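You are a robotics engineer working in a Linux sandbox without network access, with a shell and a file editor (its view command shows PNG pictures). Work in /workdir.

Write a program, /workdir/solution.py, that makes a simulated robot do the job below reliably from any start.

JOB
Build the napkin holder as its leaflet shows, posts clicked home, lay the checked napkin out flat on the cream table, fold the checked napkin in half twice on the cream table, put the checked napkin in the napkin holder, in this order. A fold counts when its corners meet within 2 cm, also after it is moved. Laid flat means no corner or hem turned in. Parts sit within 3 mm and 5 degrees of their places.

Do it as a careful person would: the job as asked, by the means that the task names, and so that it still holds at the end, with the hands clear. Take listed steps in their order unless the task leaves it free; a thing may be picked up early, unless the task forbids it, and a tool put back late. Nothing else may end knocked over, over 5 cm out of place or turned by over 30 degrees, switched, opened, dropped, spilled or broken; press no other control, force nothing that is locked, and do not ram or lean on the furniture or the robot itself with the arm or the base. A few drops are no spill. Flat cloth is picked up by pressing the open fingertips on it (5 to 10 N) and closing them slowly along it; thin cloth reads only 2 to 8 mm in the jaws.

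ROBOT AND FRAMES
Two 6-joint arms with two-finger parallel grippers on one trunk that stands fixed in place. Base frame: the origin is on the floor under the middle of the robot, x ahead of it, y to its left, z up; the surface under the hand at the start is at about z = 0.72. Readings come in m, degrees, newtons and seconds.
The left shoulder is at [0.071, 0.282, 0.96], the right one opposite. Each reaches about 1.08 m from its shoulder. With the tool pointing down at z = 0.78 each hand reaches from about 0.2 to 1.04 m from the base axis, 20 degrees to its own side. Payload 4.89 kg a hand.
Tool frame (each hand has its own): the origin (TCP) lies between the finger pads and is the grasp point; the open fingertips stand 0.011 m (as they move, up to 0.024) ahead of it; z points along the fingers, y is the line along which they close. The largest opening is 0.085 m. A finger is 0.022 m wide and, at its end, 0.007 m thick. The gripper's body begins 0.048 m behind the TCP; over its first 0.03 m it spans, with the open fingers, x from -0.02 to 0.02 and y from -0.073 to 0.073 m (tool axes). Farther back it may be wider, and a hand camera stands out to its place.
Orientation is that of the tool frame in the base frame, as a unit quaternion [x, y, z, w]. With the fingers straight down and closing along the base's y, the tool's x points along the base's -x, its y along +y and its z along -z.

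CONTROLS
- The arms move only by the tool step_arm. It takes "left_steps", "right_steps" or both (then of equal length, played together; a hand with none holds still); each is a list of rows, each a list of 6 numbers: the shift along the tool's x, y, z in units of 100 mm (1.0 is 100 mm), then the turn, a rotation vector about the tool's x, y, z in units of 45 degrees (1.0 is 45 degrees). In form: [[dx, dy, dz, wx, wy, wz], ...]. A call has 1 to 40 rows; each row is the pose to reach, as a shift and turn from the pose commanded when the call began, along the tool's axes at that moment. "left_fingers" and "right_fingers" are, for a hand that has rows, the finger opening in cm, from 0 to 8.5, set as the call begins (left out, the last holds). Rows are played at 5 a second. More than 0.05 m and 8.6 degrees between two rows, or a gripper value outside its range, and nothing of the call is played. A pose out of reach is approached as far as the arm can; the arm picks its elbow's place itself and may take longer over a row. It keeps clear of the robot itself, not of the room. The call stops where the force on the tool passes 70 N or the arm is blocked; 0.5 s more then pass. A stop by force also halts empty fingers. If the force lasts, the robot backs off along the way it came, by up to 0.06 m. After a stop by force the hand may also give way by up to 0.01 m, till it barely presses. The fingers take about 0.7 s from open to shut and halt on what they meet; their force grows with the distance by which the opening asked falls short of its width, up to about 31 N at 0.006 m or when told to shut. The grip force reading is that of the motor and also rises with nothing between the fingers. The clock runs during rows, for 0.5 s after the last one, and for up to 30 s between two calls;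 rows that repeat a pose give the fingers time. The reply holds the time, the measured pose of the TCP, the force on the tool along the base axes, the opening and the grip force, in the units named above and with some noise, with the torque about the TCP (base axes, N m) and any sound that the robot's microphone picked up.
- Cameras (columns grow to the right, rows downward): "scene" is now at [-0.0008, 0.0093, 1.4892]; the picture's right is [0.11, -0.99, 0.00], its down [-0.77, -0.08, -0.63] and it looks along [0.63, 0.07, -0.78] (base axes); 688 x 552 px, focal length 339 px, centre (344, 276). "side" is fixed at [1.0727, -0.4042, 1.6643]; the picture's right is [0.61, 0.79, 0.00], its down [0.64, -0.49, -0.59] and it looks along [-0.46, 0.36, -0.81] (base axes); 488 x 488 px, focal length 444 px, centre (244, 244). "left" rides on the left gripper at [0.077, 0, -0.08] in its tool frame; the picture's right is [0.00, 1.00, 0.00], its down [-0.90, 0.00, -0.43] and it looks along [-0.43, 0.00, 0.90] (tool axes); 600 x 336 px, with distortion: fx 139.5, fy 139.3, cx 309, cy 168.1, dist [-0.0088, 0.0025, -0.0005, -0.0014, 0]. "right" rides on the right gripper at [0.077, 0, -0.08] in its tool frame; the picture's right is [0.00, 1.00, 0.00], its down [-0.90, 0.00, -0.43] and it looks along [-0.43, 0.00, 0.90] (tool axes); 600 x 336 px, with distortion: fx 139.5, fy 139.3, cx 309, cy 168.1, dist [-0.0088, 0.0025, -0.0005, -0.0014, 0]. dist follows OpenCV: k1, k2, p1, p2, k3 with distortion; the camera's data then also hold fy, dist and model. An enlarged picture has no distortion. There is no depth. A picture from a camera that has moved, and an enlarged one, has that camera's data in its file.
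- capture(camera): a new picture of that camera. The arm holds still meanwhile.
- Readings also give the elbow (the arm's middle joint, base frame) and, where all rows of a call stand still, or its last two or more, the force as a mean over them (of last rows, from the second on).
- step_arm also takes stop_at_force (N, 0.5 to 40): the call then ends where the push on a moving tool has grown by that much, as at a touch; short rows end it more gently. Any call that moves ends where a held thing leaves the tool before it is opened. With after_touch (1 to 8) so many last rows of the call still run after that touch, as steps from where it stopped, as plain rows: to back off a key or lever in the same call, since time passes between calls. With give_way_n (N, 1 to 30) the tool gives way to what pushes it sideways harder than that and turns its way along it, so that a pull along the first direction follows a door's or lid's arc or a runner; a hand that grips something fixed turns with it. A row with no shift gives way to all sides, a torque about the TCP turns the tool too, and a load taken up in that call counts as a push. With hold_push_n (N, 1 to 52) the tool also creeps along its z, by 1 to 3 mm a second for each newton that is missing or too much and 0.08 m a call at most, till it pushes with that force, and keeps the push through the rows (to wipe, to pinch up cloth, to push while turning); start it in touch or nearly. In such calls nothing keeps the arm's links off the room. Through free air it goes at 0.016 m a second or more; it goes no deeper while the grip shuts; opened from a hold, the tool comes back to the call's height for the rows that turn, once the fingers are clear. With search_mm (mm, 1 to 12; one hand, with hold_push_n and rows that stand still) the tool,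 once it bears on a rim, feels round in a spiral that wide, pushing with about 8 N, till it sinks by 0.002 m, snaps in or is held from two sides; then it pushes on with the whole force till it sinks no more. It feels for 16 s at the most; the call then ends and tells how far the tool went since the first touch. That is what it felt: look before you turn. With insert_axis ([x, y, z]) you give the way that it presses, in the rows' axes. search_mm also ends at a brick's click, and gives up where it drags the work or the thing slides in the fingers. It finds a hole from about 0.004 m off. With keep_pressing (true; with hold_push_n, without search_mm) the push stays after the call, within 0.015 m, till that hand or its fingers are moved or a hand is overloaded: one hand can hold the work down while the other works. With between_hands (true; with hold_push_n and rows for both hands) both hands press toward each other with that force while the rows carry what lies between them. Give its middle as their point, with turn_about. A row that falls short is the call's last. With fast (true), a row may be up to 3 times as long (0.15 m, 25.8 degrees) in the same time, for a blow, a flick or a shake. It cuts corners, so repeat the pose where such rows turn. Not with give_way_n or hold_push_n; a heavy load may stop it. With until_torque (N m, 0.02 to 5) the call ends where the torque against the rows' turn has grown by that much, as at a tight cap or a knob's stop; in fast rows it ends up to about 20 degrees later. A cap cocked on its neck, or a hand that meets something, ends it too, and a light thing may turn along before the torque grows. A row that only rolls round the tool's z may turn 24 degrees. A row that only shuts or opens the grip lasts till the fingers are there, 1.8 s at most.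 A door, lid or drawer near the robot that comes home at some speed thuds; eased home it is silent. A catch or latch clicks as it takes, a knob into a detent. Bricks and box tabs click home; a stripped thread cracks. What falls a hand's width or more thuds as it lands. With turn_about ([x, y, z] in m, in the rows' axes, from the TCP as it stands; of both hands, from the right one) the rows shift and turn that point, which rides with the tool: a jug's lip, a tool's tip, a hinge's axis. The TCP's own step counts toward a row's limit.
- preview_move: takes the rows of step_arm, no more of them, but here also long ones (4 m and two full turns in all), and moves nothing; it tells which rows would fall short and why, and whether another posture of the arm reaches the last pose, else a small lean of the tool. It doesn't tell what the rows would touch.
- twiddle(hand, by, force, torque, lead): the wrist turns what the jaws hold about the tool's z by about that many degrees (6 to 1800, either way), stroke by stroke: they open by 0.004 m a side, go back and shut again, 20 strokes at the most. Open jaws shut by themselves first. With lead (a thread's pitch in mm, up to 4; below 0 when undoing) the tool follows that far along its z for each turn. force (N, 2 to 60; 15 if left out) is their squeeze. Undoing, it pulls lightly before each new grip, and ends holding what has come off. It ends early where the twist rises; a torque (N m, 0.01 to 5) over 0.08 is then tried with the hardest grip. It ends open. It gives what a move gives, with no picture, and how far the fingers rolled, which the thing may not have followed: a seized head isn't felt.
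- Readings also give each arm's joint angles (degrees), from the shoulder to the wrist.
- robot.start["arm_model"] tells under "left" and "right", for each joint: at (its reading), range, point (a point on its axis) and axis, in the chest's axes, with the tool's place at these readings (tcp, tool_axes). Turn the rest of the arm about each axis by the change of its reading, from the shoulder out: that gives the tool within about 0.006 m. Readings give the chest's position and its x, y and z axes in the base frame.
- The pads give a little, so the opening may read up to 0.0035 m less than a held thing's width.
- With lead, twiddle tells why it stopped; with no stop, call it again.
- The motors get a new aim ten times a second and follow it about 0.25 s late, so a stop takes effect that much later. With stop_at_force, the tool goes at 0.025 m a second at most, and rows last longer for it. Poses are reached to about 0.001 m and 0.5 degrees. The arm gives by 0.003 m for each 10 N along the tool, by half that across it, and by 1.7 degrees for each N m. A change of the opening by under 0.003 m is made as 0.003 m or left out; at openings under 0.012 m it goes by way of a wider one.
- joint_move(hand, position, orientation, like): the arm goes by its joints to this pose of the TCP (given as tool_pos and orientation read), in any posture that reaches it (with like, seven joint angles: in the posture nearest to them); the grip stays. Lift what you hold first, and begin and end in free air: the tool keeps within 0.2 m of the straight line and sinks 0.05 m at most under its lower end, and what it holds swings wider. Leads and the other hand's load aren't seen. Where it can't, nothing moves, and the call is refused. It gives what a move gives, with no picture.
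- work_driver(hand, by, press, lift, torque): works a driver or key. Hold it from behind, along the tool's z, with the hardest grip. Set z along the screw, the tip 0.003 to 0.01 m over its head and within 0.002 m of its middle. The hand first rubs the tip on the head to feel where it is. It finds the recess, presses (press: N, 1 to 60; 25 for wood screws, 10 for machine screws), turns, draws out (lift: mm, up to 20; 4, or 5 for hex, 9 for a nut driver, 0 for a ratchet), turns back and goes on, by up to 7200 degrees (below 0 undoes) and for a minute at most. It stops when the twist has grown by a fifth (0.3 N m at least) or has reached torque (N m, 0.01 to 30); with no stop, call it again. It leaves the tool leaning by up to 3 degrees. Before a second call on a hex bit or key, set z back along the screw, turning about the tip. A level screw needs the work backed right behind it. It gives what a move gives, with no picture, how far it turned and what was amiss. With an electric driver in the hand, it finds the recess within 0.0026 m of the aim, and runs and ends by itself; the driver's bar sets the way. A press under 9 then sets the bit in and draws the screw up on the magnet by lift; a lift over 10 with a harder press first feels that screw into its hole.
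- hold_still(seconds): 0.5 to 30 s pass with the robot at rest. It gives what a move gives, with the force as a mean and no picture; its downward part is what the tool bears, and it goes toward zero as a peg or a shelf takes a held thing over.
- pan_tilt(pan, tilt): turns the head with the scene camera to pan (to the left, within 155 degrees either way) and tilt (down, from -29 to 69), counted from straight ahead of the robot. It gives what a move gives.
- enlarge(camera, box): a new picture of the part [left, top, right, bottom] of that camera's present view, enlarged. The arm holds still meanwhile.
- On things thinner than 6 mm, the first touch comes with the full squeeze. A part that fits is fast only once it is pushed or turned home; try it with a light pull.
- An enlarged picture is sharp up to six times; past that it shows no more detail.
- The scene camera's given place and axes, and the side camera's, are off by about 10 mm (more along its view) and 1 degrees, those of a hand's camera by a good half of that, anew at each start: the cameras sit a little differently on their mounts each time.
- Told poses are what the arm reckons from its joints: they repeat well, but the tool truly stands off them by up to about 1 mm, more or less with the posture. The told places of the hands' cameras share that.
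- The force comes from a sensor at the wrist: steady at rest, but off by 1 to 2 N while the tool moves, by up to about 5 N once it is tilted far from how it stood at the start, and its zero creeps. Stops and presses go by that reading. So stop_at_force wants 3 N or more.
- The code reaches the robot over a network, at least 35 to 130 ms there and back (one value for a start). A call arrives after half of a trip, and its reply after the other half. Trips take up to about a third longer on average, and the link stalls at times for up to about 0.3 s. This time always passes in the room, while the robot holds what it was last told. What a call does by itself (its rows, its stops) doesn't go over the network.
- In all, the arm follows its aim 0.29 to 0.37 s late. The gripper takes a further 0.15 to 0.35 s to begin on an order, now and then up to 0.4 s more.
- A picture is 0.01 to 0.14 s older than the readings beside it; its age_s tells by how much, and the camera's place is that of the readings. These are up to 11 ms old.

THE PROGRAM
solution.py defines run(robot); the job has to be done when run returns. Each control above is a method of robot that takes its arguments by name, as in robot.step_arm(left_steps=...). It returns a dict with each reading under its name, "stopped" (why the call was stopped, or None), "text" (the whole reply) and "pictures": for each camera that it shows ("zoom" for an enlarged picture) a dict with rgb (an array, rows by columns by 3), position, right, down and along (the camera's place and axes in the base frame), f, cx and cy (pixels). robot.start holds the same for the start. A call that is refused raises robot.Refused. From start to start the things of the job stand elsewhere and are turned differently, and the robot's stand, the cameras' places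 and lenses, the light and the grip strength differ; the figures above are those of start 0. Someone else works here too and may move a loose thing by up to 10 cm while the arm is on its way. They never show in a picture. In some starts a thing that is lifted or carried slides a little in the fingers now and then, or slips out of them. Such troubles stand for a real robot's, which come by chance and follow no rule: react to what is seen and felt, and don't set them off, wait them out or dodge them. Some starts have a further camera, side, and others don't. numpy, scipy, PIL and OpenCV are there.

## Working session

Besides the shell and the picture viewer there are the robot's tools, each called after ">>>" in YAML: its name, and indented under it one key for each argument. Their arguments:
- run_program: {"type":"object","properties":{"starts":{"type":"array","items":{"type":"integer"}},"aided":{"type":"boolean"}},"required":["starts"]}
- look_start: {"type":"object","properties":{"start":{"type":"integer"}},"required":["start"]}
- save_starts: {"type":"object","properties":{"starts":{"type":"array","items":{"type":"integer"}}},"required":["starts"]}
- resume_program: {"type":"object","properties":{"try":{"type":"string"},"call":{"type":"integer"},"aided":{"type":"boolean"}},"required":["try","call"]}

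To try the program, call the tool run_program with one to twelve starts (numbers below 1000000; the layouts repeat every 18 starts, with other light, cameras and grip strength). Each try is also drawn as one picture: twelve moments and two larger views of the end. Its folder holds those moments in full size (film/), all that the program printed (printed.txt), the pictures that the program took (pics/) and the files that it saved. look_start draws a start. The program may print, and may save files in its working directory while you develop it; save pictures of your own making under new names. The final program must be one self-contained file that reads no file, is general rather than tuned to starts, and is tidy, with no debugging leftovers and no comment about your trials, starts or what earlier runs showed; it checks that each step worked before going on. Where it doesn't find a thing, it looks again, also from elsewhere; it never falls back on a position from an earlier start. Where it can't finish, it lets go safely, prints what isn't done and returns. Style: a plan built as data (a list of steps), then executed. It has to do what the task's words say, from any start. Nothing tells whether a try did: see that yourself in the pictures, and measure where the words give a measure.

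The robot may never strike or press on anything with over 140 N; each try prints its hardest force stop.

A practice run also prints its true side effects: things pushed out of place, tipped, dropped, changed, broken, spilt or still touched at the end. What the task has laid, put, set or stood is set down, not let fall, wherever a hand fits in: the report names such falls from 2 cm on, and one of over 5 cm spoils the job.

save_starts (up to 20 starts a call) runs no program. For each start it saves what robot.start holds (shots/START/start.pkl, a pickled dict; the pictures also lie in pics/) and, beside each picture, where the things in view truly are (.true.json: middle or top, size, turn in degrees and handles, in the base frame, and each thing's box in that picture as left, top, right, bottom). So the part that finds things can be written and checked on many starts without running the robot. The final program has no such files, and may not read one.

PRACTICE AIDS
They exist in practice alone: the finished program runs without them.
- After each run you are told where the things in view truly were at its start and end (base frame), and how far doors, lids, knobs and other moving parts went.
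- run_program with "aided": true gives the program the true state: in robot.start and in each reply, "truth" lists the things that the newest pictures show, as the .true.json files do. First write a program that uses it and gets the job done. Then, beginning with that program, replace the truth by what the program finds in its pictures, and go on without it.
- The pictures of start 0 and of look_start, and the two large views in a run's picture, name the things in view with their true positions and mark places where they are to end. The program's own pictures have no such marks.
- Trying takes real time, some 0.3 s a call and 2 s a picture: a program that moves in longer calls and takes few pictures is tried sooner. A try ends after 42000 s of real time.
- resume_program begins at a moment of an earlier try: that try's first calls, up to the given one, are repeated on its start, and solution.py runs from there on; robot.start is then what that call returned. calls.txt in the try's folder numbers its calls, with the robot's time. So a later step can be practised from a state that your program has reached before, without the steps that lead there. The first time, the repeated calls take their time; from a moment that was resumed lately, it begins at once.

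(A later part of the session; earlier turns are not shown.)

```bash
cd /workdir && cat src/build.py src/m1.py src/dev.py src/cl0.py
```

```text
# ---------------------------------------------------------------- looking the work over

def locate_plate(bench):
    """Search the table for the plate from high above."""
    bench.take_over("right")
    for y, tilt in ((-0.2, 10), (-0.35, 25), (0.0, 25), (-0.3, -10), (-0.6, 10), (0.1, 0)):
        bench.travel("right", pose(vec(0.5, y, 1.2), facing(0, tilt)), fingers=0.085)
        holder = find_plate(bench.eyes["right"].look())
        if holder is not None:
            known = np.eye(4) if bench.holder is None else bench.holder
            bench.holder = nearest_alike(holder, known, SYMMETRIES[POST])
            return
    raise Trouble("the base does not show")


def nearest_alike(frame, other, symmetries):
    return max((frame @ symmetry for symmetry in symmetries), key=lambda alike: np.sum(alike[:3, :3] * other[:3, :3]))


def calibrate(bench, hand):
    """Work out how the hand's camera really sits, from several views of the plate."""
    eye, views, middle = bench.eyes[hand], [], bench.holder[:3, 3]
    out = heading(middle - bench.rig.arms[hand].root)
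    for yaw, distance in ((80, 0.36), (0, 0.42), (-80, 0.36), (0, 0.27)):
        if bench.viewpoint(hand, middle, distance, out + yaw) is not None:
            views.append(bench.view(hand, area(middle, 0.17, 0.02), distance, out + yaw))
    holder = fit_flat(views, PLATE, bench.holder, (0.03, 0.02, 0.012))[0] if len(views) > 2 else bench.holder
    values, share = fit_edges(views, PLATE, lambda v: (slid(holder, v[6:]), jolted(np.eye(4), v)),
                              [0.005] * 3 + [0.7] * 3 + [0.01, 0.01, 2],
                              (0.02, 0.016, 0.012, 0.008, 0.005, 0.003, 0.002, 0.001, 0.001))
    note('calib', hand, len(views), values * 1000, share)
    if len(views) < 3 or share < 0.5:
        raise Trouble(f"the {hand} camera's views of the base disagree")
    eye.trim, bench.holder = jolted(np.eye(4), values), slid(holder, values[6:])


def get_bearings(bench):
    rig = bench.rig
    rig.follow({hand: [shifted(rig.tool(hand), UP * max(0, 1.1 - rig.place(hand)[2]))] for hand in HANDS})
    locate_plate(bench)
    bench.back = bench.holder[0, 3] + SLAB.half[0] + 0.02
    for hand in HANDS:
        calibrate(bench, hand)
    bench.view("right", area(bench.holder[:3, 3] + vec(-0.08, 0.05, 0), 0.01), 0.55)
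    view = bench.eyes["right"].look()
    bench.table = find_table(view, bench.holder)
    plan = Plan(bench.holder[:3, 3], 0.7, 0.005, TABLE + 0.02)
    heap = plan.places(np.argwhere(ndimage.binary_opening(plan.draw(view, colour_maps(view)["napkin"]) > 0.5)))
    heap = heap[inside(bench.table, heap) > 0]
    if len(heap):
        bench.heap = block(at_height((heap.min(0) + heap.max(0)) / 2, TABLE), np.ptp(heap, axis=0) / 2 + (0, 0, 0.07))
    note('table', bench.table, 'heap', bench.heap and (bench.heap[0][:3, 3], bench.heap[1]))
    take_stock(bench)


def track_holder(bench, views, spans=(0.006, 0.004, 0.002, 0.001), held=()):
    """Fit the holder anew in views that show enough of it; tells whether it is about where it was thought to be."""
    whole, others = holder_shape(frozenset(bench.fitted)), [(part.shape, part.frame) for part in bench.loose] + list(held)
    values, share = fit_edges(views, whole, lambda v: (shifted(slid(bench.holder, v), UP * v[3]), None),
                              (0.005, 0.005, 1.5, 0.0005), spans, others)
    note('holder', values * (1000, 1000, 1, 1000), round(share, 2))
    dbg(views[-1], 'holder', (whole, shifted(slid(bench.holder, values), UP * values[3])), *held)
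    if share > 0.45:
        bench.holder = slid(bench.holder, values)
    return share > 0.45


def holder_box(bench):
    return apply(bench.holder, SLAB.corners + SIGNS * (0.02, 0.02, 0.025) + UP * 0.025)


def check_holder(bench, hand=None):
    """Look at the holder from above, and search for it if it has been moved."""
    for _ in range(2):
        view = bench.view(hand or bench.nearer_hand(bench.holder[:3, 3]), holder_box(bench), 0.36)
        if track_holder(bench, [view], (0.02, 0.012, 0.006, 0.003, 0.002, 0.001)):
            return view
        locate_plate(bench)
    raise Trouble("the holder does not show clearly")


@functools.cache
def holder_shape(seats):
    boxes = list(PLATE.boxes)
    for seat in seats:
        frame, shape = SEATS[seat], POST if seat[0] == "post" else SLAT
        boxes += list(np.c_[apply(frame, shape.boxes[:, :3]), shape.boxes[:, 3:] @ np.abs(frame[:3, :3]).T])
    return Shape(boxes)


def take_stock(bench):
    """Find the holder and all loose parts anew, from as many places as it takes."""
    bench.loose = []
    check_holder(bench, "right")
    missing = {shape: 4 - list(bench.fitted.values()).count(shape) for shape in (POST, SLAT)}
    looks = [((-0.04, -0.11), 0.5), ((-0.04, -0.3), 0.36), ((-0.1, 0.1), 0.36), ((-0.14, -0.15), 0.3), ((0, 0), 0.3),
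             ((0.1, -0.3), 0.3), ((-0.1, -0.5), 0.36), ((-0.05, 0.35), 0.36)]
    for k, (offset, distance) in enumerate(looks):
        middle = bench.holder[:3, 3] + vec(*offset, 0)
        hand = "right" if bench.viewpoint("right", middle, distance) is not None else "left"
        view = bench.view(hand, middle + SIGNS * (0.46 * distance, 0.7 * distance, 0), distance)
        for shape in (SLAT, POST):
            if missing[shape]:
                for frame, share in find_parts(view, shape, bench.supports(middle, 0.8 * distance, 0.004), missing[shape], bench.things()):
                    if share > 0.55 or k >= 4:
                        bench.loose.append(Part(shape, frame))
                        missing[shape] -= 1
        dbg(view, 'stock', *bench.things())
        if not any(missing.values()):
            break
    bench.back = max([bench.back] + [apply(part.frame, part.shape.corners)[:, 0].max() + 0.02 for part in bench.loose])
    note('stock', k, [(p.place.round(3).tolist()) for p in bench.loose])


# ---------------------------------------------------------------- handling the parts

def gap_between(first, second):
    """Distance and angle between two frames."""
    return norm((first - second)[:3, 3]), np.degrees(Rotation.from_matrix(first[:3, :3].T @ second[:3, :3]).magnitude())


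def sight_part(bench, view, part):
    """The part's frame in a close view, if it is about where it was."""
    shape, others = part.shape, bench.things(skip=part)
    found = find_parts(view, shape, bench.supports(part.place, 0.03, 0.002), 1, others)
    found += [fit_flat([view], shape, guess, others=others) for guess in (part.frame, part.frame @ END_FOR_END)]
    frame, share = max(found, key=lambda fit: fit[1])
    note('sight', [round(f[1], 2) for f in found])
    dbg(view, 'pick', (shape, frame))
    if share < 0.55:
        raise Trouble("the part is no longer where it was")
    return frame


def close_on(bench, hand, grip, tool):
    """Lower the open fingers to that pose and shut them."""
    rig = bench.rig
    rig.move(hand, shifted(tool, UP * 0.04), fingers=grip.width + PLAY, rest=3)
    if rig.move(hand, tool, speed=0.06, stop_at_force=8)["stopped"]:
        rig.nudge(hand, UP * 0.06)
        raise Trouble("the fingers met something on their way to the part")
    rig.stay(hand, fingers=0)
    if not gripping(rig, hand, grip):
        let_go(bench, hand, grip)
        raise Trouble("the fingers did not shut on the part")


def gripping(rig, hand, grip):
    return grip.width - 0.005 < rig.opening(hand) < grip.width + 0.003


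def let_go(bench, hand, grip):
    bench.rig.stay(hand, 3, fingers=grip.width + PLAY)
    bench.load = None
    bench.rig.nudge(hand, UP * 0.06, speed=0.12)


def pick(bench, part, hand, grip, tool):
    """Look at the part once more and take it, unless it lies so differently that the grip has to be chosen anew."""
    bench.take_over(hand)
    bench.travel(hand, backed(tool, part.shape), fingers=0.085)
    view = bench.eyes[hand].look(apply(part.frame, part.shape.corners + SIGNS * 0.018))
    expected = tool @ np.linalg.inv(grip.frame)
    part.frame = nearest_alike(sight_part(bench, view, part), expected, SYMMETRIES[part.shape])
    distance, angle = gap_between(part.frame, expected)
    note('pick', hand, round(distance * 1000, 1), round(angle, 1))
    if distance > 0.008 or angle > 8:
        return False
    close_on(bench, hand, grip, part.frame @ grip.frame)
    place = apply(np.linalg.inv(bench.rig.tool(hand)), part.place)
    bench.load = Load(part, hand, grip, pose(place * (1, 0, 1), grip.frame[:3, :3].T))
    bench.loose.remove(part)
    bench.rig.nudge(hand, UP * 0.06, speed=0.12)
    check_load(bench)
    return True


def check_load(bench):
    """Make sure that the part is still in the fingers, and measure how it sits there."""
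    load, tool = bench.load, bench.rig.tool(bench.load.hand)
    if not gripping(bench.rig, load.hand, load.grip):
        raise Trouble("the part has slipped in or out of the fingers")
    view = bench.eyes[load.hand].look(apply(tool @ load.frame, load.shape.corners + SIGNS * 0.012))

    def fit(x, z, angle):
        def placed(values):
            return (pose(load.frame[:3, 3] + (x, 0, z) + values[:3], rotation(np.radians(values[3:] + (0, angle, 0))))
                    @ pose((0, 0, 0), load.frame[:3, :3]))
        values, share = fit_edges([view], load.shape, lambda v: (tool @ placed(v), None),
                                  (0.003, 0.001, 0.003, 0.3, 2, 0.3), (0.003, 0.002, 0.001, 0.0006))
        return share, placed(values)

    share, frame = fit(0, 0, 0)
    if share < 0.65:
        shifts = itertools.product((-0.006, 0, 0.006), (-0.003, 0.003, 0.009), (-16, -8, 0, 8, 16))
        share, frame = max([(share + 0.1, frame)] + [fit(*shift) for shift in shifts], key=lambda option: option[0])
    note('held', (frame - load.frame)[:3, 3] * 1000, np.degrees(Rotation.from_matrix(frame[:3, :3] @ load.frame[:3, :3].T).as_rotvec()), round(share, 2))
    dbg(view, 'held', (load.shape, tool @ frame))
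    if share > 0.45:
        load.frame = frame
    return tool @ load.frame


def set_down(bench, frame):
    rig, load = bench.rig, bench.load
    bench.travel(load.hand, shifted(load.tool(frame), UP * 0.03), speed=0.2)
    check_load(bench)
    rig.move(load.hand, shifted(load.tool(frame), UP * 0.01), speed=0.1)
    rig.move(load.hand, shifted(load.tool(frame), -UP * 0.012), speed=0.02, stop_at_force=4)
    let_go(bench, load.hand, load.grip)
    bench.loose.append(Part(load.shape, frame))


def insert(bench, seat, frame):
    """Lower the held part into its seat; it is let go only once it has sunk in."""
    rig, load, hand = bench.rig, bench.load, bench.load.hand
    relative, entry = np.linalg.inv(bench.holder) @ frame, 0.009 if load.shape is POST else 0.036
    around = apply(SEATS[seat], load.shape.corners + SIGNS * 0.03 - UP * 0.02)

    def above(height):
        return shifted(load.tool(bench.holder @ relative), UP * height)

    for _ in range(3):
        bench.travel(hand, above(entry + 0.07), speed=0.2)
        held = [(load.shape, check_load(bench))]
        views = [bench.eyes[hand].look(holder_box(bench))]
        if not track_holder(bench, views, held=held):
            raise Trouble("the holder is no longer where it was")
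        rig.move(hand, above(entry + 0.008), speed=0.1, rest=1)
        held.append((load.shape, check_load(bench)))
        track_holder(bench, views + [bench.eyes[hand].look(apply(bench.holder, around))], (0.002, 0.001, 0.001), held)
        rig.move(hand, above(entry + 0.004), speed=0.05)
        note('before', (rig.tool(hand) - above(0))[:3, 3] * 1000, np.degrees(Rotation.from_matrix(rig.tool(hand)[:3, :3] @ above(0)[:3, :3].T).as_rotvec()))
        snaps = rig.snaps
        rig.move(hand, above(-0.003), speed=0.02, stop_at_force=5)
        note('touch', (rig.tool(hand) - above(0))[:3, 3] * 1000)
        if rig.place(hand)[2] > above(0.003)[2, 3]:
            rig.stay(hand, 5, hold_push_n=12, search_mm=4, insert_axis=(-rig.tool(hand)[2, :3]).tolist())
            note('search', (rig.tool(hand) - above(0))[:3, 3] * 1000)
        rig.nudge(hand, -UP * 0.01, speed=0.015, stop_at_force=10)
        note('push', (rig.tool(hand) - above(0))[:3, 3] * 1000)
        misses = apply(check_load(bench), load.shape.corners) - apply(bench.holder @ relative, load.shape.corners)
        note('misses', np.abs(misses).max(0) * 1000)
        if rig.snaps > snaps:
            bench.clicked.add(seat)
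        if seat in bench.clicked or np.abs(misses[:, 2]).max() < (0.0035 if load.shape is POST else 0.008):
            bench.fitted[seat] = load.shape
            return let_go(bench, hand, load.grip)
        rig.nudge(hand, UP * (entry + 0.01), speed=0.06)
    raise Trouble("the part does not go in")


def press_home(bench, seat):
    """Press on the part with shut fingertips; their height tells whether it is home."""
    rig, shape = bench.rig, bench.fitted[seat]
    frame = bench.holder @ SEATS[seat]
    top, blocks = frame[:3, 3] + UP * shape.half[2], bench.blocks()
    for tilt, hand in itertools.product((0, 15, 30, 45), sorted(HANDS, key=lambda h: norm(rig.place(h) - top))):
        axes = facing(heading(top - rig.arms[hand].root), tilt)
        tool = pose(top + UP * 0.011 * np.sin(np.radians(tilt)) - axes[:, 2] * TIP, axes)
        if bench.room(hand, shifted(tool, UP * 0.02), 0, blocks) > 0 and rig.arms[hand].margin(shifted(tool, UP * 0.06)) > 8:
            break
    bench.take_over(hand)
    bench.travel(hand, shifted(tool, UP * 0.035), fingers=0)
    snaps, heights = rig.snaps, []
    for force in (5, 12) if shape is SLAT or seat in bench.clicked else (5, 25, 25):
        rig.move(hand, shifted(tool, -UP * 0.004 * (1 + force / 3)), speed=0.02 if force == 5 else 0.01, stop_at_force=force)
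        heights.append(rig.place(hand)[2] - tool[2, 3])
        if rig.snaps > snaps or heights[-1] < -0.005:
            break
    note('press', np.array(heights) * 1000)
    if rig.snaps > snaps:
        bench.clicked.add(seat)
    rig.nudge(hand, UP * 0.06, speed=0.12)
    if heights[-1] < -0.005:
        del bench.fitted[seat]
        raise Trouble("the part is not in its seat")
    if heights[-1] > (0.0007 if shape is POST and seat not in bench.clicked else 0.002):
        raise Trouble("the part does not go home")


def pull_holder(bench, seat, distance):
    """Slide the holder towards one of its sides, by the middle of that side's slat."""
    check_holder(bench)
    frame = bench.holder @ SEATS[seat]
    shift = unit(at_height(frame[:3, 3] - bench.holder[:3, 3], 0)) * distance
    blocks = bench.blocks()[:3]
    cost, hand, grip, tool, _ = best_leg(*[{key: hold for key, hold in holds(bench, SLAT, place, blocks).items() if key[1].centred}
                                           for place in (frame, shifted(frame, shift))])
    if cost == np.inf:
        raise Trouble("no hand reaches the holder's side")
    bench.take_over(hand)
    bench.travel(hand, shifted(tool, UP * 0.06), fingers=grip.width + PLAY)
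    close_on(bench, hand, grip, tool)
    start = bench.rig.place(hand)
    bench.rig.nudge(hand, shift, speed=0.06)
    bench.holder = shifted(bench.holder, at_height(bench.rig.place(hand) - start, 0))
    let_go(bench, hand, grip)
    check_holder(bench)
    press_home(bench, seat)


def fit_part(bench, seat):
    """Carry a part to the seat, with new grips on the way if need be, and press it home."""
    shape = POST if seat[0] == "post" else SLAT
    for _ in range(7):
        if seat in bench.fitted:
            return press_home(bench, seat)
        goal = bench.holder @ SEATS[seat]
        ease = min((cost for cost, _ in holds(bench, shape, goal, bench.blocks()).values()), default=np.inf)
        leeway = inside(bench.table, apply(bench.holder, SLAB.corners)).min() - 0.02
        if ease > 1.2 and NEAR_SLAT in bench.fitted and leeway > 0.03:
            pull_holder(bench, NEAR_SLAT, min(leeway, 0.15))
            continue
        options = [(route(bench, part, goal), part) for part in bench.loose if part.shape is shape]
        if min((option[0][0] for option in options), default=np.inf) == np.inf:
            raise Trouble("no part is in sight that a hand could bring there")
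        (cost, (_, hand, grip, here, there), last), part = min(
            options, key=lambda option: option[0][0] + 8 * option[1].place[0] * (shape is SLAT))
        note('leg', seat, round(cost, 1), last, hand, [(round(np.degrees(np.arccos(-T[2, 2]))), round(swing_and_yaw(T[:3, :3])[1])) for T in (here, there)])
        if pick(bench, part, hand, grip, here):
            frame = there @ np.linalg.inv(grip.frame)
            insert(bench, seat, frame) if last else set_down(bench, frame)
    raise Trouble("the part does not get there")


def put_back(bench):
    """Free the hand: a part that it still holds goes back to where it was taken."""
    load = bench.load
    if load is not None and bench.rig.opening(load.hand) > 0.005:
        bench.travel(load.hand, shifted(load.tool(load.origin), UP * 0.04), speed=0.15)
        bench.rig.nudge(load.hand, -UP * 0.06, speed=0.02, stop_at_force=4)
        let_go(bench, load.hand, load.grip)
    bench.load = None


def sort_out_parts(bench):
    put_back(bench)
    take_stock(bench)
def run(robot):
    bench = Bench(robot)
    get_bearings(bench)
    for seat in [('post', 0), ('post', 3), ('post', 1), ('post', 2), LEFT_SLAT, RIGHT_SLAT, NEAR_SLAT, FAR_SLAT]:
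        for attempt in range(3):
            try:
                if attempt: sort_out_parts(bench)
                fit_part(bench, seat); break
            except Trouble as e:
                print(seat, e); note('TROUBLE', e)
        else:
            return
    check_holder(bench)
    print('done', len(bench.clicked), round(time.time() - T0))
import os, time, pickle
np.set_printoptions(precision=4, suppress=True, linewidth=150)
START = int(os.getcwd().split('start')[-1].split('_')[0]) if 'start' in os.getcwd() else -1
T0 = time.time()
_call = Rig.call
def _logged(self, name, **k):
    r = _call(self, name, **k)
    self.n = getattr(self, 'n', 0) + 1
    extra = [l for l in r['text'].split('\n') if not l.startswith(('t:', 'left_', 'right_', 'chest', 'head', 'left j', 'right j')) and 'times; it has' not in l]
    with open('log.txt', 'a') as f:
        f.write(f"#{self.n} t={self.state['t']} real={time.time()-T0:.0f} {name} " + str({a: (len(b) if a.endswith('_steps') else b) for a, b in k.items()}) + ''.join(
            f" | {h[0]} {self.state[h+'_tool_pos']} F{self.state[h+'_ft_force']} o={self.state[h+'_opening']} g={self.state[h+'_gripper_force']}" for h in HANDS if h + '_steps' in k) + ' ' + ' / '.join(extra) + '\n')
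    return r
Rig.call = _logged
def note(*a):
    with open('log.txt', 'a') as f:
        print('   >>', *a, file=f)
def truth(rig, name):
    return [t for t in rig.state.get('truth', []) if t['name'] == name]
def snap(rig, cam, p, rad, tag):
    "dev picture about world point p"
    if cam in HANDS:
        c = dict(f=139.5, cx=309, cy=168); d = apply(np.linalg.inv(rig.tool(cam)), p) - vec(.077, 0, -.08)
        v = vec(d[1], d @ vec(-.903, 0, -.43), d @ vec(-.43, 0, .903)); W, H = 600, 336
    else:
        if not hasattr(rig, 'sc') or rig.sc[0] != rig.state['head pan, tilt']:
            rig.sc = rig.state['head pan, tilt'], rig.call('capture', camera='scene')['pictures']['scene']
        c = rig.sc[1]; d = p - c['position']; v = vec(d @ c['right'], d @ c['down'], d @ c['along']); H, W = c['rgb'].shape[:2]
    u = c['cx'] + c['f'] * v[0] / v[2]; w = c['cy'] + c['f'] * v[1] / v[2]; r = c['f'] * rad / v[2]
    rx = min(r * W / H, W / 2); r = min(r, H / 2); u = np.clip(u, rx, W - rx); w = np.clip(w, r, H - r)
    pic = rig.call('enlarge', camera=cam, box=[int(u - rx), int(w - r), int(u + rx), int(w + r)])['pictures']['zoom']
    cv2.imwrite(f's{rig.n:03d}_{tag}.png', pic['rgb'][:, :, ::-1])
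    return pic
def dbg(view, tag, *things):
    global DBG
    DBG = globals().get('DBG', 0) + 1
    k = 2 if tag == 'stock' else 1
    im = cv2.resize(view.rgb, None, fx=k, fy=k, interpolation=cv2.INTER_CUBIC)
    for shape, frame in things:
        for p in visible_edges(view, shape, frame, [t for t in things if t[0] is not shape])[1]:
            cv2.circle(im, (int((p[0] * k + (k - 1) / 2) * 8), int((p[1] * k + (k - 1) / 2) * 8)), 5, (0, 255, 0), -1, cv2.LINE_AA, 3)
    cv2.imwrite(f'd{DBG:03d}_{tag}.jpg', im[:, :, ::-1])
    pickle.dump((dict(rgb=view.rgb, told=view.told, frame=view.frame, f=view.f, centre=view.centre, white=view.white, fingers=[(s.boxes, f) for s, f in view.fingers]), [(s.boxes, f) for s, f in things]), open(f'd{DBG:03d}_{tag}.pkl', 'wb'))
    note('pic', DBG, tag)
def best_axes(rig, hand, p, yaw, tilts=(0, 10, 20, 30, 40, 50)):
    for t in tilts:
        for y in (yaw, yaw + 180):
            y = wrap(y)
            for s in (1, -1):
                F = pose(p, facing(y, s * t))
                if rig.arms[hand].margin(F) > 8 and abs(y) <= 100:
                    return F
    raise Trouble('reach')
def pinch(rig, frames, opening=0.04, push=7):
    "frames: hand -> pose with the fingertip point on the table"
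    tcp = {h: shifted(F, -F[:3, 2] * 0.0225) for h, F in frames.items()}
    rig.follow({h: [shifted(F, UP * 0.09), shifted(F, UP * 0.012)] for h, F in tcp.items()}, fingers=opening)
    rig.stay(list(frames), 6, hold_push_n=push)
    rig.stay(list(frames), 5, fingers=0, hold_push_n=push)
def corners(rig):
    return np.array(truth(rig, 'checked napkin')[0]['own_corners'])
def overview(rig, W, tag):
    pic = snap(rig, 'scene', W, 0.25, tag); t = truth(rig, 'checked napkin')
    note(tag, t and (t[0]['own_corners'], t[0]['lies_open'], t[0]['top_z']))
    return pic
def pair(c, half, z, tilt=0, lean=0, yaw=0):
    return {'left': pose(vec(c[0], c[1] + half, z), facing(yaw, tilt, 0) if not lean else turn((1,0,0), -lean) @ facing(yaw, tilt)),
            'right': pose(vec(c[0], c[1] - half, z), facing(-yaw, tilt, 0) if not lean else turn((1,0,0), lean) @ facing(-yaw, tilt))}
def both(rig, *stops, **k):
    return rig.follow({h: [s[h] for s in stops] for h in HANDS}, **k)
def hand_view(rig, hand, W, tag, rad=0.24, z=1.12):
    rig.move(hand, pose(vec(W[0] - 0.08, W[1], z), facing(0, -10)))
    pic = snap(rig, hand, at_height(W, TABLE), rad, tag); t = truth(rig, 'checked napkin')
    note(tag, t and (t[0]['own_corners'], t[0]['lies_open'], t[0]['top_z']))
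    return pic
def yaw_near(a, ref):
    return ref + wrap(a - ref, 180)
def tips(rig, tag):
    for h in HANDS:
        snap(rig, h, apply(rig.tool(h), vec(0, 0, 0.02)), 0.035, tag + h[0])
def taut(rig, extra=0.03, force=3):
    e = unit(rig.place('left') - rig.place('right'))
    rig.follow({'left': [shifted(rig.tool('left'), e * extra)], 'right': [shifted(rig.tool('right'), -e * extra)]}, stop_at_force=force)
    note('span', norm(rig.place('left') - rig.place('right')), rig.force('left'), rig.force('right'))
def shift2(rig, *shifts, **k):
    return rig.follow({h: [shifted(rig.tool(h), s) for s in shifts] for h in HANDS}, **k)
def clear(rig):
    rig.follow({h: [shifted(rig.tool(h), UP * 0.1), shifted(rig.tool(h), vec(0, 0.1 if h == 'left' else -0.25, 0.3))] for h in HANDS})
def top(rig, W, tag):
    rig.move('left', pose(vec(W[0] + 0.07, W[1], 1.12), facing(0, -25)))
    pic = snap(rig, 'left', at_height(W, TABLE), 0.22, tag); t = truth(rig, 'checked napkin')
    note(tag, t and (t[0]['own_corners'], t[0]['lies_open'], t[0]['top_z']))
def tip_reach(o):
    return float(np.interp(o, [0, .02, .035, .045, .06, .07, .08, .085], [.024, .0242, .0235, .022, .019, .016, .0128, .011]))
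def pinch(rig, frames, opening=0.06, push=6, rows=4):
    tcp = {h: shifted(F, -F[:3, 2] * tip_reach(opening)) for h, F in frames.items()}
    rig.follow({h: [shifted(F, UP * 0.09), shifted(F, UP * 0.007)] for h, F in tcp.items()}, fingers=opening)
    rig.stay(list(frames), 5, hold_push_n=push)
    rig.stay(list(frames), rows, fingers=0, hold_push_n=push)
    note('pinch', [rig.opening(h) for h in frames])
    return min(rig.opening(h) for h in frames) > 0.0005
def stroke(rig, starts, ends, push=3, yaws=None):
    "shut fingertips stroke the cloth"
    F = {h: pose(at_height(starts[h], TABLE + 0.024), facing(yaws[h] if yaws else 0)) for h in starts}
    rig.follow({h: [shifted(F[h], UP * 0.05), shifted(F[h], UP * 0.006)] for h in F}, fingers=0)
    rig.stay(list(F), 4, hold_push_n=push)
    rig.follow({h: [shifted(rig.tool(h), at_height(ends[h] - starts[h], 0))] for h in F}, speed=0.05, hold_push_n=push)
    note('stroke', [rig.force(h) for h in F])
    rig.follow({h: [shifted(rig.tool(h), UP * 0.05)] for h in F})
def close_up(rig, hand, p, tag, yaw=0):
    F = pose(vec(0, 0, 0), facing(yaw, 0)); F[:3, 3] = at_height(p, TABLE + 0.10) + direction(yaw) * 0.035
    rig.move(hand, F, fingers=0.085 if rig.opening(hand) > 0.01 else None)
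    snap(rig, hand, at_height(p, TABLE), 0.05, tag); t = truth(rig, 'checked napkin')
    note(tag, t and (t[0]['own_corners'], t[0]['lies_open'], t[0]['top_z']))
def pin(rig, hand, p, yaw=0, push=8):
    F = pose(at_height(p, TABLE + 0.024), facing(yaw))
    rig.move(hand, shifted(F, UP * 0.06), shifted(F, UP * 0.006), fingers=0)
    rig.stay(hand, 5, hold_push_n=push, keep_pressing=True)
```

```bash
cd /workdir && cat lg.py mont.py lib.py; ls runs/018_start14 | head -80; grep -n "TROUBLE" runs/018_start*/log.txt
```

```text
#!/usr/bin/env python3
"""lg.py run [from [to]] : compact log"""
import sys,re
L=open(f'/workdir/runs/{sys.argv[1]}/log.txt').read().split('\n')
a=int(sys.argv[2]) if len(sys.argv)>2 else 0; b=int(sys.argv[3]) if len(sys.argv)>3 else 9999
n=0; out=[]
for l in L:
    if l.startswith('#'):
        n=int(l[1:].split()[0])
        if not a<=n<=b: continue
        tail=(re.split(r"g=[\d.]+",l)[-1].strip() if " g=" in l else "").replace("the force on the tool changed by as much as was asked","FORCE").split("; the commanded")[0].replace(" hand)",")").replace("tool went since the first touch","went")
        if tail or 'hold_push' in l or 'stop_at' in l or len(sys.argv)>4:
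            m=re.findall(r'\| (\w) (\[.*?\]) F(\[.*?\]) o=([\d.]+)',l)
            out.append(f'\n#{n} '+' '.join(f'{h}{p.replace(" ","")}F{f.replace(" ","")}o{o}' for h,p,f,o in m)+' '+tail[:170])
    elif a<=n<=b and l.strip():
        t=re.sub(r'(\.\d)\d+(?=[ \]])',r'\1',l[6:]) if not l[6:].startswith(('stock','table')) else l[6:]
        out.append((' ' if t.startswith('pic ') else f'\n {n}: ')+re.sub(r' +',' ',t.replace('pic ','@').split(' ')[0] if t.startswith('pic ') else t))
print(''.join(out))
#!/usr/bin/env python3
"""mont.py out cols scale files..."""
import sys,cv2,numpy as np,os
out,cols,sc=sys.argv[1],int(sys.argv[2]),float(sys.argv[3])
ims=[]
for f in sys.argv[4:]:
    i=cv2.imread(f); i=cv2.resize(i,None,fx=sc,fy=sc,interpolation=cv2.INTER_AREA)
    cv2.putText(i,os.path.basename(f)[:-4],(3,14),0,0.45,(0,0,255),1); ims.append(i)
W=max(i.shape[1] for i in ims); rows=[]
for k in range(0,len(ims),cols):
    g=ims[k:k+cols]; H=max(i.shape[0] for i in g); r=np.zeros((H,W*cols,3),np.uint8)
    for j,i in enumerate(g): r[:i.shape[0],j*W:j*W+i.shape[1]]=i
    rows.append(r)
cv2.imwrite('/workdir/tmp/'+out+'.png',np.vstack(rows))
"""dev: load src modules into one namespace"""
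import pickle,glob,sys,time
def load(*names):
    g={'__name__':'sol'}
    for n in names: exec(compile(open(f'/workdir/src/{n}.py').read(),n+'.py','exec'),g)
    del g['__name__']
    return g
def sheet(ims,cols,out,sc=1.0,labels=None):
    import cv2,numpy as np
    L=[]
    for k,i in enumerate(ims):
        i=np.nan_to_num(np.asarray(i)).clip(0,255).astype(np.uint8)
        if i.ndim==2: i=np.dstack([i]*3)
        i=cv2.resize(np.ascontiguousarray(i[:,:,::-1]),None,fx=sc,fy=sc,interpolation=cv2.INTER_AREA)
        if labels: cv2.putText(i,str(labels[k]),(3,12),0,0.42,(0,0,255),1)
        L.append(i)
    W=max(i.shape[1] for i in L); rows=[]
    for k in range(0,len(L),cols):
        g=L[k:k+cols]; H=max(i.shape[0] for i in g); r=np.zeros((H,W*cols,3),np.uint8)
        for j,i in enumerate(g): r[:i.shape[0],j*W:j*W+i.shape[1]]=i
        rows.append(r)
    cv2.imwrite('/workdir/tmp/'+out+'.png',np.vstack(rows))
def survey():
    return {int(f.split('start')[1].split('/')[0]):pickle.load(open(f,'rb')) for f in sorted(glob.glob('/workdir/runs/016_*/data.pkl'))}
calls.txt
d001_holder.jpg
d001_holder.pkl
d002_stock.jpg
d002_stock.pkl
d003_pick.jpg
d003_pick.pkl
d004_held.jpg
d004_held.pkl
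d005_held.jpg
d005_held.pkl
d006_holder.jpg
d006_holder.pkl
d007_held.jpg
d007_held.pkl
d008_holder.jpg
d008_holder.pkl
d009_held.jpg
d009_held.pkl
d010_pick.jpg
d010_pick.pkl
d011_held.jpg
d011_held.pkl
d012_held.jpg
d012_held.pkl
d013_holder.jpg
d013_holder.pkl
d014_held.jpg
d014_held.pkl
d015_holder.jpg
d015_holder.pkl
d016_held.jpg
d016_held.pkl
d017_pick.jpg
d017_pick.pkl
d018_holder.jpg
d018_holder.pkl
d019_stock.jpg
d019_stock.pkl
d020_pick.jpg
d020_pick.pkl
d021_held.jpg
d021_held.pkl
d022_held.jpg
d022_held.pkl
d023_holder.jpg
d023_holder.pkl
d024_held.jpg
d024_held.pkl
d025_holder.jpg
d025_holder.pkl
d026_held.jpg
d026_held.pkl
d027_pick.jpg
d027_pick.pkl
d028_held.jpg
d028_held.pkl
d029_held.jpg
d029_held.pkl
d030_holder.jpg
d030_holder.pkl
d031_held.jpg
d031_held.pkl
d032_holder.jpg
d032_holder.pkl
d033_held.jpg
d033_held.pkl
d034_pick.jpg
d034_pick.pkl
d035_held.jpg
d035_held.pkl
d036_held.jpg
d036_held.pkl
d037_holder.jpg
d037_holder.pkl
d038_held.jpg
d038_held.pkl
d039_holder.jpg
d039_holder.pkl
d040_held.jpg
runs/018_start0/log.txt:191:   >> TROUBLE the fingers did not shut on the part
runs/018_start13/log.txt:64:   >> TROUBLE the holder is no longer where it was
runs/018_start13/log.txt:102:   >> TROUBLE the holder is no longer where it was
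runs/018_start13/log.txt:140:   >> TROUBLE the holder is no longer where it was
runs/018_start14/log.txt:143:   >> TROUBLE the fingers did not shut on the part
runs/018_start14/log.txt:378:   >> TROUBLE the part does not go home
runs/018_start14/log.txt:392:   >> TROUBLE the part does not go home
runs/018_start14/log.txt:406:   >> TROUBLE the part does not go home
runs/018_start7/log.txt:200:   >> TROUBLE the left hand did not get there: None
runs/018_start7/log.txt:213:   >> TROUBLE the left hand did not get there: None
runs/018_start7/log.txt:226:   >> TROUBLE the left hand did not get there: None
```

```bash
cd /workdir && sed -n 128,146p runs/018_start14/log.txt | cut -c1-330; echo; sed -n 178,193p runs/018_start0/log.txt | cut -c1-330; echo; sed -n 335,380p runs/018_start14/log.txt | cut -c1-330
```

```text
#75 t=121.9 real=120 step_arm {'stop_at_force': 5, 'right_steps': 12} | r [0.7011, -0.5658, 0.8043] F[0.1, 0.6, 2.0] o=0.0 g=15.2 stopped in row 12 (right hand): the force on the tool changed by as much as was asked; the commanded pose now lies on the row's line, as far along as the tool got
#76 t=123.5 real=122 step_arm {'stop_at_force': 12, 'right_steps': 11} | r [0.7011, -0.5658, 0.8043] F[0.3, 0.3, 1.9] o=0.0 g=14.4 stopped in row 5 (right hand): the force on the tool changed by as much as was asked; the commanded pose now lies on the row's line, as far along as the tool got
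   >> press [0.3 0.3]
#77 t=124.8 real=123 step_arm {'right_steps': 3} | r [0.7001, -0.5663, 0.8631] F[-0.2, 0.4, -0.1] o=0.0 g=13.9 
   >> leg ('post', 1) 1.6 True right [(33, 55), (57, 0)]
#78 t=127.8 real=125 step_arm {'right_steps': 10, 'right_fingers': 8.5} | r [0.3928, -0.7, 0.8329] F[1.8, 1.1, -1.7] o=0.0851 g=0.1 
#79 t=127.8 real=126 enlarge {'camera': 'right', 'box': [274, 100, 344, 181]} 
   >> sight [0.88, 0.89, 0.65]
   >> pic 17 pick
   >> pick right 1.5 0.9
#80 t=129.7 real=127 step_arm {'right_steps': 5, 'right_fingers': 4.1} | r [0.4098, -0.6774, 0.7885] F[1.5, 1.3, -1.1] o=0.0409 g=0.1 
#81 t=132.0 real=129 step_arm {'stop_at_force': 8, 'right_steps': 4} | r [0.4094, -0.6777, 0.7494] F[1.2, 0.9, -1.0] o=0.0409 g=0.1 
#82 t=134.1 real=130 step_arm {'right_steps': 2, 'right_fingers': 0.0} | r [0.4092, -0.6776, 0.7493] F[0.8, 1.1, -0.6] o=0.0 g=17.1 
#83 t=136.1 real=132 step_arm {'right_steps': 3, 'right_fingers': 4.1} | r [0.4092, -0.6776, 0.7493] F[0.7, 0.7, -0.9] o=0.0412 g=0.0 
#84 t=137.4 real=132 step_arm {'right_steps': 3} | r [0.4092, -0.6773, 0.8091] F[1.2, 1.0, -1.1] o=0.0412 g=0.1 
   >> TROUBLE the fingers did not shut on the part
#85 t=141.1 real=135 step_arm {'right_steps': 10, 'right_fingers': 8.5} | r [0.6417, -0.4576, 1.0193] F[-1.8, 0.9, 0.5] o=0.0851 g=0.0 
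#86 t=141.1 real=135 enlarge {'camera': 'right', 'box': [233, 57, 381, 193]} 
   >> holder [ 0.5341 -0.7075 -0.2432  0.0603] 0.94

   >> press [0.1 0.1]
#103 t=186.9 real=199 step_arm {'right_steps': 3} | r [0.5638, 0.1594, 0.8637] F[0.2, -0.2, -0.6] o=0.0 g=18.5 
   >> leg ('post', 2) 1.6 True right [(45, 8), (45, -2)]
#104 t=189.8 real=201 step_arm {'right_steps': 10, 'right_fingers': 8.5} | r [0.5407, -0.2423, 0.823] F[-0.9, 0.4, -1.2] o=0.0853 g=0.1 
#105 t=189.8 real=201 enlarge {'camera': 'right', 'box': [264, 98, 335, 177]} 
   >> sight [0.93, 0.65]
   >> pic 24 pick
   >> pick right 2.2 0.4
#106 t=191.8 real=203 step_arm {'right_steps': 5, 'right_fingers': 4.1} | r [0.5777, -0.2371, 0.7866] F[-1.3, 0.2, -1.0] o=0.0412 g=0.0 
#107 t=194.1 real=205 step_arm {'stop_at_force': 8, 'right_steps': 4} | r [0.5784, -0.237, 0.7482] F[-0.9, 0.5, -1.5] o=0.0412 g=0.1 
#108 t=195.8 real=206 step_arm {'right_steps': 2, 'right_fingers': 0.0} | r [0.5784, -0.237, 0.7482] F[-1.0, 0.4, -1.4] o=0.0 g=17.7 
#109 t=197.7 real=208 step_arm {'right_steps': 3, 'right_fingers': 4.1} | r [0.5784, -0.237, 0.7482] F[-1.2, 0.3, -1.3] o=0.0415 g=0.1 
#110 t=199.0 real=209 step_arm {'right_steps': 3} | r [0.5787, -0.2372, 0.8078] F[-1.3, 1.2, -1.8] o=0.0415 g=0.0 
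   >> TROUBLE the fingers did not shut on the part
#111 t=202.3 real=211 step_arm {'right_steps': 9, 'right_fingers': 8.5} | r [0.6754, 0.0455, 1.0237] F[-0.3, -0.6, -0.2] o=0.0853 g=0.0 
#112 t=202.3 real=212 enlarge {'camera': 'right', 'box': [228, 54, 386, 191]} 

   >> sight [0.99, 0.99, 0.99]
   >> pic 48 pick
   >> pick right 1.3 0.1
#185 t=293.8 real=296 step_arm {'right_steps': 5, 'right_fingers': 2.3} | r [0.569, -0.6727, 0.7904] F[0.0, 0.0, -0.1] o=0.0224 g=0.0 
#186 t=296.1 real=297 step_arm {'stop_at_force': 8, 'right_steps': 4} | r [0.5689, -0.6725, 0.7504] F[0.0, 0.6, 0.5] o=0.0224 g=0.2 
#187 t=297.6 real=298 step_arm {'right_steps': 2, 'right_fingers': 0.0} | r [0.5689, -0.6725, 0.7503] F[0.0, 0.5, 0.2] o=0.012 g=24.9 
#188 t=299.0 real=300 step_arm {'right_steps': 3} | r [0.5688, -0.6727, 0.8099] F[0.0, 0.5, -0.3] o=0.012 g=24.8 
#189 t=299.0 real=300 enlarge {'camera': 'right', 'box': [251, 0, 367, 309]} 
   >> held [1.8278 1.0902 9.8655] [ 0.0261 -0.2395  0.1088] 0.89
   >> pic 49 held
#190 t=302.3 real=303 step_arm {'right_steps': 12} | r [0.4814, -0.4575, 0.8894] F[0.1, -0.3, -0.6] o=0.012 g=24.9 
#191 t=302.3 real=304 enlarge {'camera': 'right', 'box': [263, 0, 361, 296]} 
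   >> held [-1.4175  1.2557 -0.3963] [0.0307 0.3409 0.036 ] 0.95
   >> pic 50 held
#192 t=302.3 real=304 enlarge {'camera': 'right', 'box': [271, 20, 563, 232]} 
   >> holder [ 0.1484 -0.7876 -0.0075  0.349 ] 0.82
   >> pic 51 holder
#193 t=304.2 real=306 step_arm {'right_steps': 5} | r [0.4801, -0.4563, 0.8283] F[-0.3, 0.3, -0.6] o=0.012 g=24.6 
#194 t=304.2 real=306 enlarge {'camera': 'right', 'box': [267, 0, 365, 296]} 
   >> held [-0.3205  0.0611 -0.4231] [ 0.0019 -0.0364  0.0977] 0.96
   >> pic 52 held
#195 t=304.2 real=307 enlarge {'camera': 'right', 'box': [253, 0, 371, 262]} 
   >> holder [-0.2503 -0.1229 -0.0105  0.5511] 0.82
   >> pic 53 holder
#196 t=305.3 real=308 step_arm {'right_steps': 1} | r [0.4796, -0.4575, 0.8232] F[-0.1, 0.3, 0.1] o=0.012 g=24.7 
   >> before [-0.2439 -0.9078 39.8561] [-0.2591  0.0591  0.3696]
#197 t=308.1 real=311 step_arm {'stop_at_force': 5, 'right_steps': 11} | r [0.4797, -0.4563, 0.7906] F[-0.1, -0.3, 0.6] o=0.012 g=25.0 stopped in row 11 (right hand): the force on the tool changed by as much as was asked; the commanded pose now lies on the row's line, as far along as the tool got
   >> touch [-0.1439  0.2922  7.2561]
#198 t=313.2 real=319 step_arm {'hold_push_n': 12, 'search_mm': 4, 'insert_axis': [0.0056496044876745, -0.0056656090329653625, 0.9999679909094183], 'right_steps': 5} | r [0.4793, -0.4577, 0.7848] F[-0.5, 0.0, 1.8] o=0.012 g=25.2 the right tool went since the first touch: [-0.0005, -0.0012, -0.006] / stopped in row 5 (right hand)
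   >> search [-0.5439 -1.1078  1.4561]
#199 t=314.4 real=321 step_arm {'stop_at_force': 10, 'right_steps': 4} | r [0.4793, -0.4577, 0.7848] F[-0.3, 0.1, 1.5] o=0.012 g=24.6 stopped in row 3 (right hand): the force on the tool changed by as much as was asked; the commanded pose now lies on the row's line, as far along as the tool got
   >> push [-0.5439 -1.1078  1.4561]
#200 t=314.4 real=321 enlarge {'camera': 'right', 'box': [267, 0, 365, 297]} 
   >> held [-0.436  -0.4967  0.5112] [-0.0123 -0.317  -0.1093] 0.82
   >> pic 54 held
   >> misses [1.0453 1.9386 2.2712]
#201 t=316.2 real=323 step_arm {'right_steps': 3, 'right_fingers': 2.3} | r [0.4792, -0.4577, 0.7848] F[-0.2, -0.1, 0.4] o=0.0232 g=0.1 
#202 t=317.5 real=323 step_arm {'right_steps': 3} | r [0.4797, -0.458, 0.8443] F[-0.8, 1.1, -0.2] o=0.0232 g=0.0 
#203 t=320.4 real=325 step_arm {'right_steps': 11, 'right_fingers': 0.0} | r [0.482, -0.4566, 0.8353] F[-0.4, 0.0, -0.1] o=0.0 g=19.2 
#204 t=322.6 real=327 step_arm {'stop_at_force': 5, 'right_steps': 12} | r [0.4821, -0.4566, 0.813] F[-0.5, 0.6, 2.6] o=0.0 g=19.5 stopped in row 8 (right hand): the force on the tool changed by as much as was asked; the commanded pose now lies on the row's line, as far along as the tool got
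#205 t=324.0 real=329 step_arm {'stop_at_force': 12, 'right_steps': 17} | r [0.4826, -0.4566, 0.813] F[-0.8, 0.3, 1.7] o=0.0 g=19.5 stopped in row 4 (right hand): the force on the tool changed by as much as was asked; the commanded pose now lies on the row's line, as far along as the tool got
   >> press [13. 13.]
#206 t=325.4 real=330 step_arm {'right_steps': 3} | r [0.482, -0.4563, 0.8725] F[-0.2, 0.4, -0.2] o=0.0 g=19.4 
   >> TROUBLE the part does not go home
#207 t=327.2 real=332 step_arm {'right_steps': 5, 'right_fingers': 8.5} | r [0.6442, -0.4586, 1.02] F[-1.0, 0.0, 0.9] o=0.0851 g=0.0 
#208 t=327.2 real=332 enlarge {'camera': 'right', 'box': [233, 55, 380, 192]} 
```

```bash
cd /workdir && grep -n ">> stock" runs/018_start14/log.txt runs/018_start0/log.txt | cut -c1-300; ./mont.py a 3 0.8 runs/018_start14/d017_pick.jpg runs/018_start14/d020_pick.jpg runs/018_start0/d024_pick.jpg runs/018_start14/d048_pick.jpg runs/018_start14/d049_held.jpg runs/018_start14/d054_held.jpg runs/018_start14/d055_holder.jpg runs/018_start13/d007_holder.jpg
```

```text
runs/018_start14/log.txt:39:   >> stock 0 [[0.567, -0.672, 0.736], [0.651, -0.804, 0.736], [0.398, -0.44, 0.736], [0.442, -0.433, 0.736], [0.381, -0.747, 0.735], [0.489, -0.774, 0.735], [0.494, -0.868, 0.735], [0.413, -0.67, 0.735]]
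runs/018_start14/log.txt:151:   >> stock 0 [[0.399, -0.44, 0.736], [0.568, -0.671, 0.736], [0.652, -0.803, 0.736], [0.443, -0.433, 0.736], [0.382, -0.745, 0.735], [0.384, -0.609, 0.735]]
runs/018_start14/log.txt:386:   >> stock 0 [[0.652, -0.804, 0.736]]
runs/018_start14/log.txt:400:   >> stock 0 [[0.651, -0.805, 0.736]]
runs/018_start0/log.txt:39:   >> stock 0 [[0.699, -0.162, 0.736], [0.488, 0.171, 0.736], [0.636, -0.115, 0.736], [0.523, 0.047, 0.736], [0.46, -0.013, 0.735], [0.52, -0.322, 0.735], [0.589, -0.236, 0.735], [0.803, -0.244, 0.735]]
runs/018_start0/log.txt:199:   >> stock 0 [[0.488, 0.171, 0.736], [0.524, 0.048, 0.736], [0.702, -0.161, 0.736], [0.636, -0.114, 0.736], [0.624, -0.282, 0.735]]
```

View /workdir/tmp/a.png

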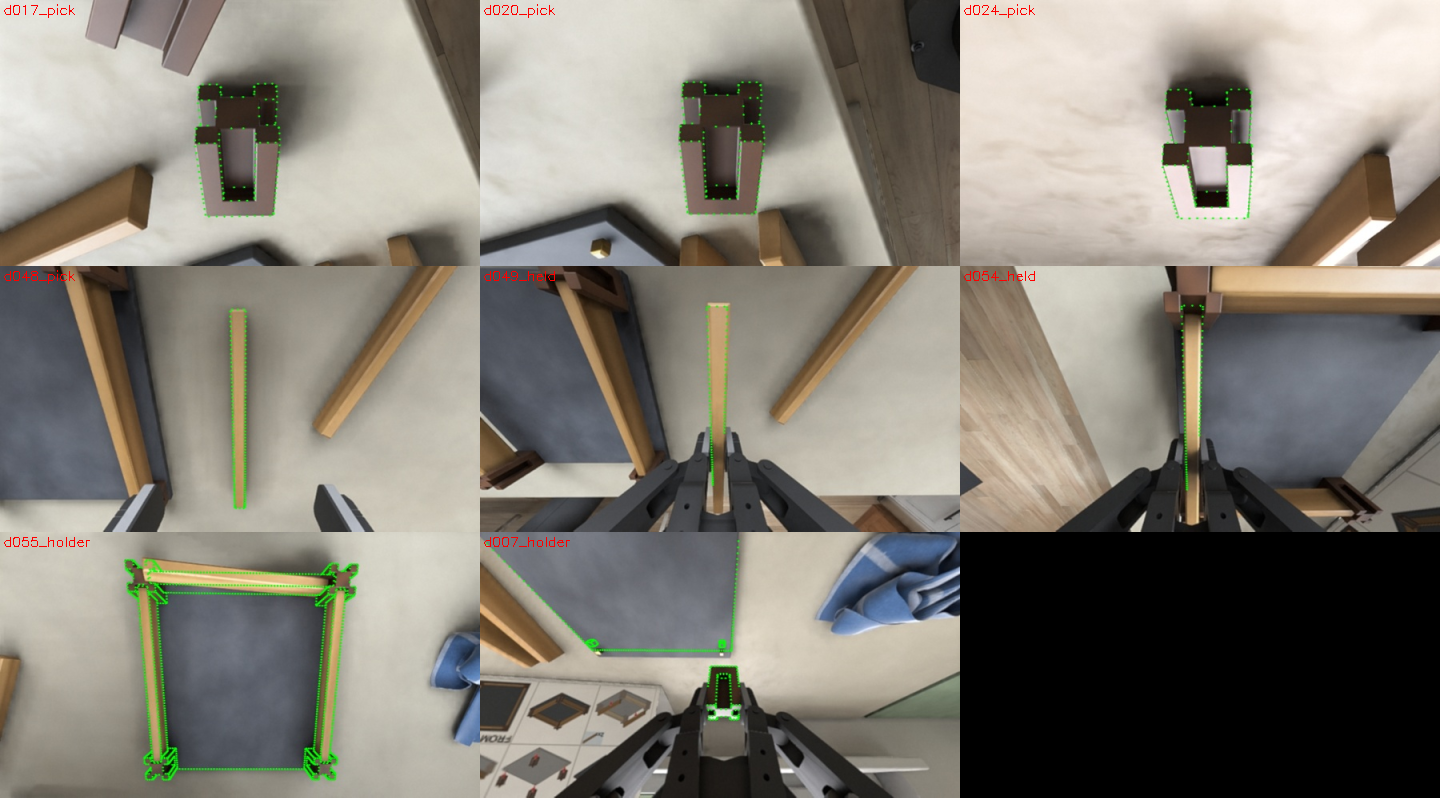

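```bash
cd /workdir && ./mont.py a 2 1.3 runs/018_start14/d049_held.jpg runs/018_start14/d050_held.jpg runs/018_start14/d052_held.jpg runs/018_start14/d054_held.jpg; grep -n "held" runs/018_start*/log.txt | grep -v pic | awk '{print}' | cut -c1-120 | awk -F'[][]' '{split($2,a," "); if (a[1]^2+a[3]^2>4) print}'
```

```text
runs/018_start0/log.txt:103:   >> held [2.2683 1.1191 0.3689] [ 0.007  -0.5852  0.0241] 0.92
runs/018_start0/log.txt:356:   >> held [ 1.5223 -0.0463  3.5435] [ 0.049  -1.1261 -0.0676] 0.99
runs/018_start0/log.txt:389:   >> held [0.1193 1.0614 2.0865] [ 0.0598 -0.1704  0.0448] 0.94
runs/018_start0/log.txt:393:   >> held [ 0.2638 -1.6997  8.7382] [-0.0119 -0.221  -0.0861] 0.79
runs/018_start14/log.txt:55:   >> held [ 2.1747 -0.1683 -0.0863] [-0.0207 -0.2998  0.017 ] 0.81
runs/018_start14/log.txt:101:   >> held [-0.9994  0.1353  2.2763] [-0.0079  0.1619  0.0195] 0.78
runs/018_start14/log.txt:213:   >> held [-1.4491  2.1604  1.4112] [ 0.0221 -0.2498  0.0485] 0.71
runs/018_start14/log.txt:220:   >> held [ 1.9343  0.1472 -1.475 ] [-0.0015  7.7774  0.013 ] 0.75
runs/018_start14/log.txt:343:   >> held [1.8278 1.0902 9.8655] [ 0.0261 -0.2395  0.1088] 0.89
runs/018_start7/log.txt:145:   >> held [-2.7156  1.222  -2.9771] [ -0.0071 -16.1334   0.0544] 0.77
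runs/018_start7/log.txt:166:   >> held [ 1.8791 -0.4058  0.9884] [-0.0099  0.3899  0.0346] 0.9
```

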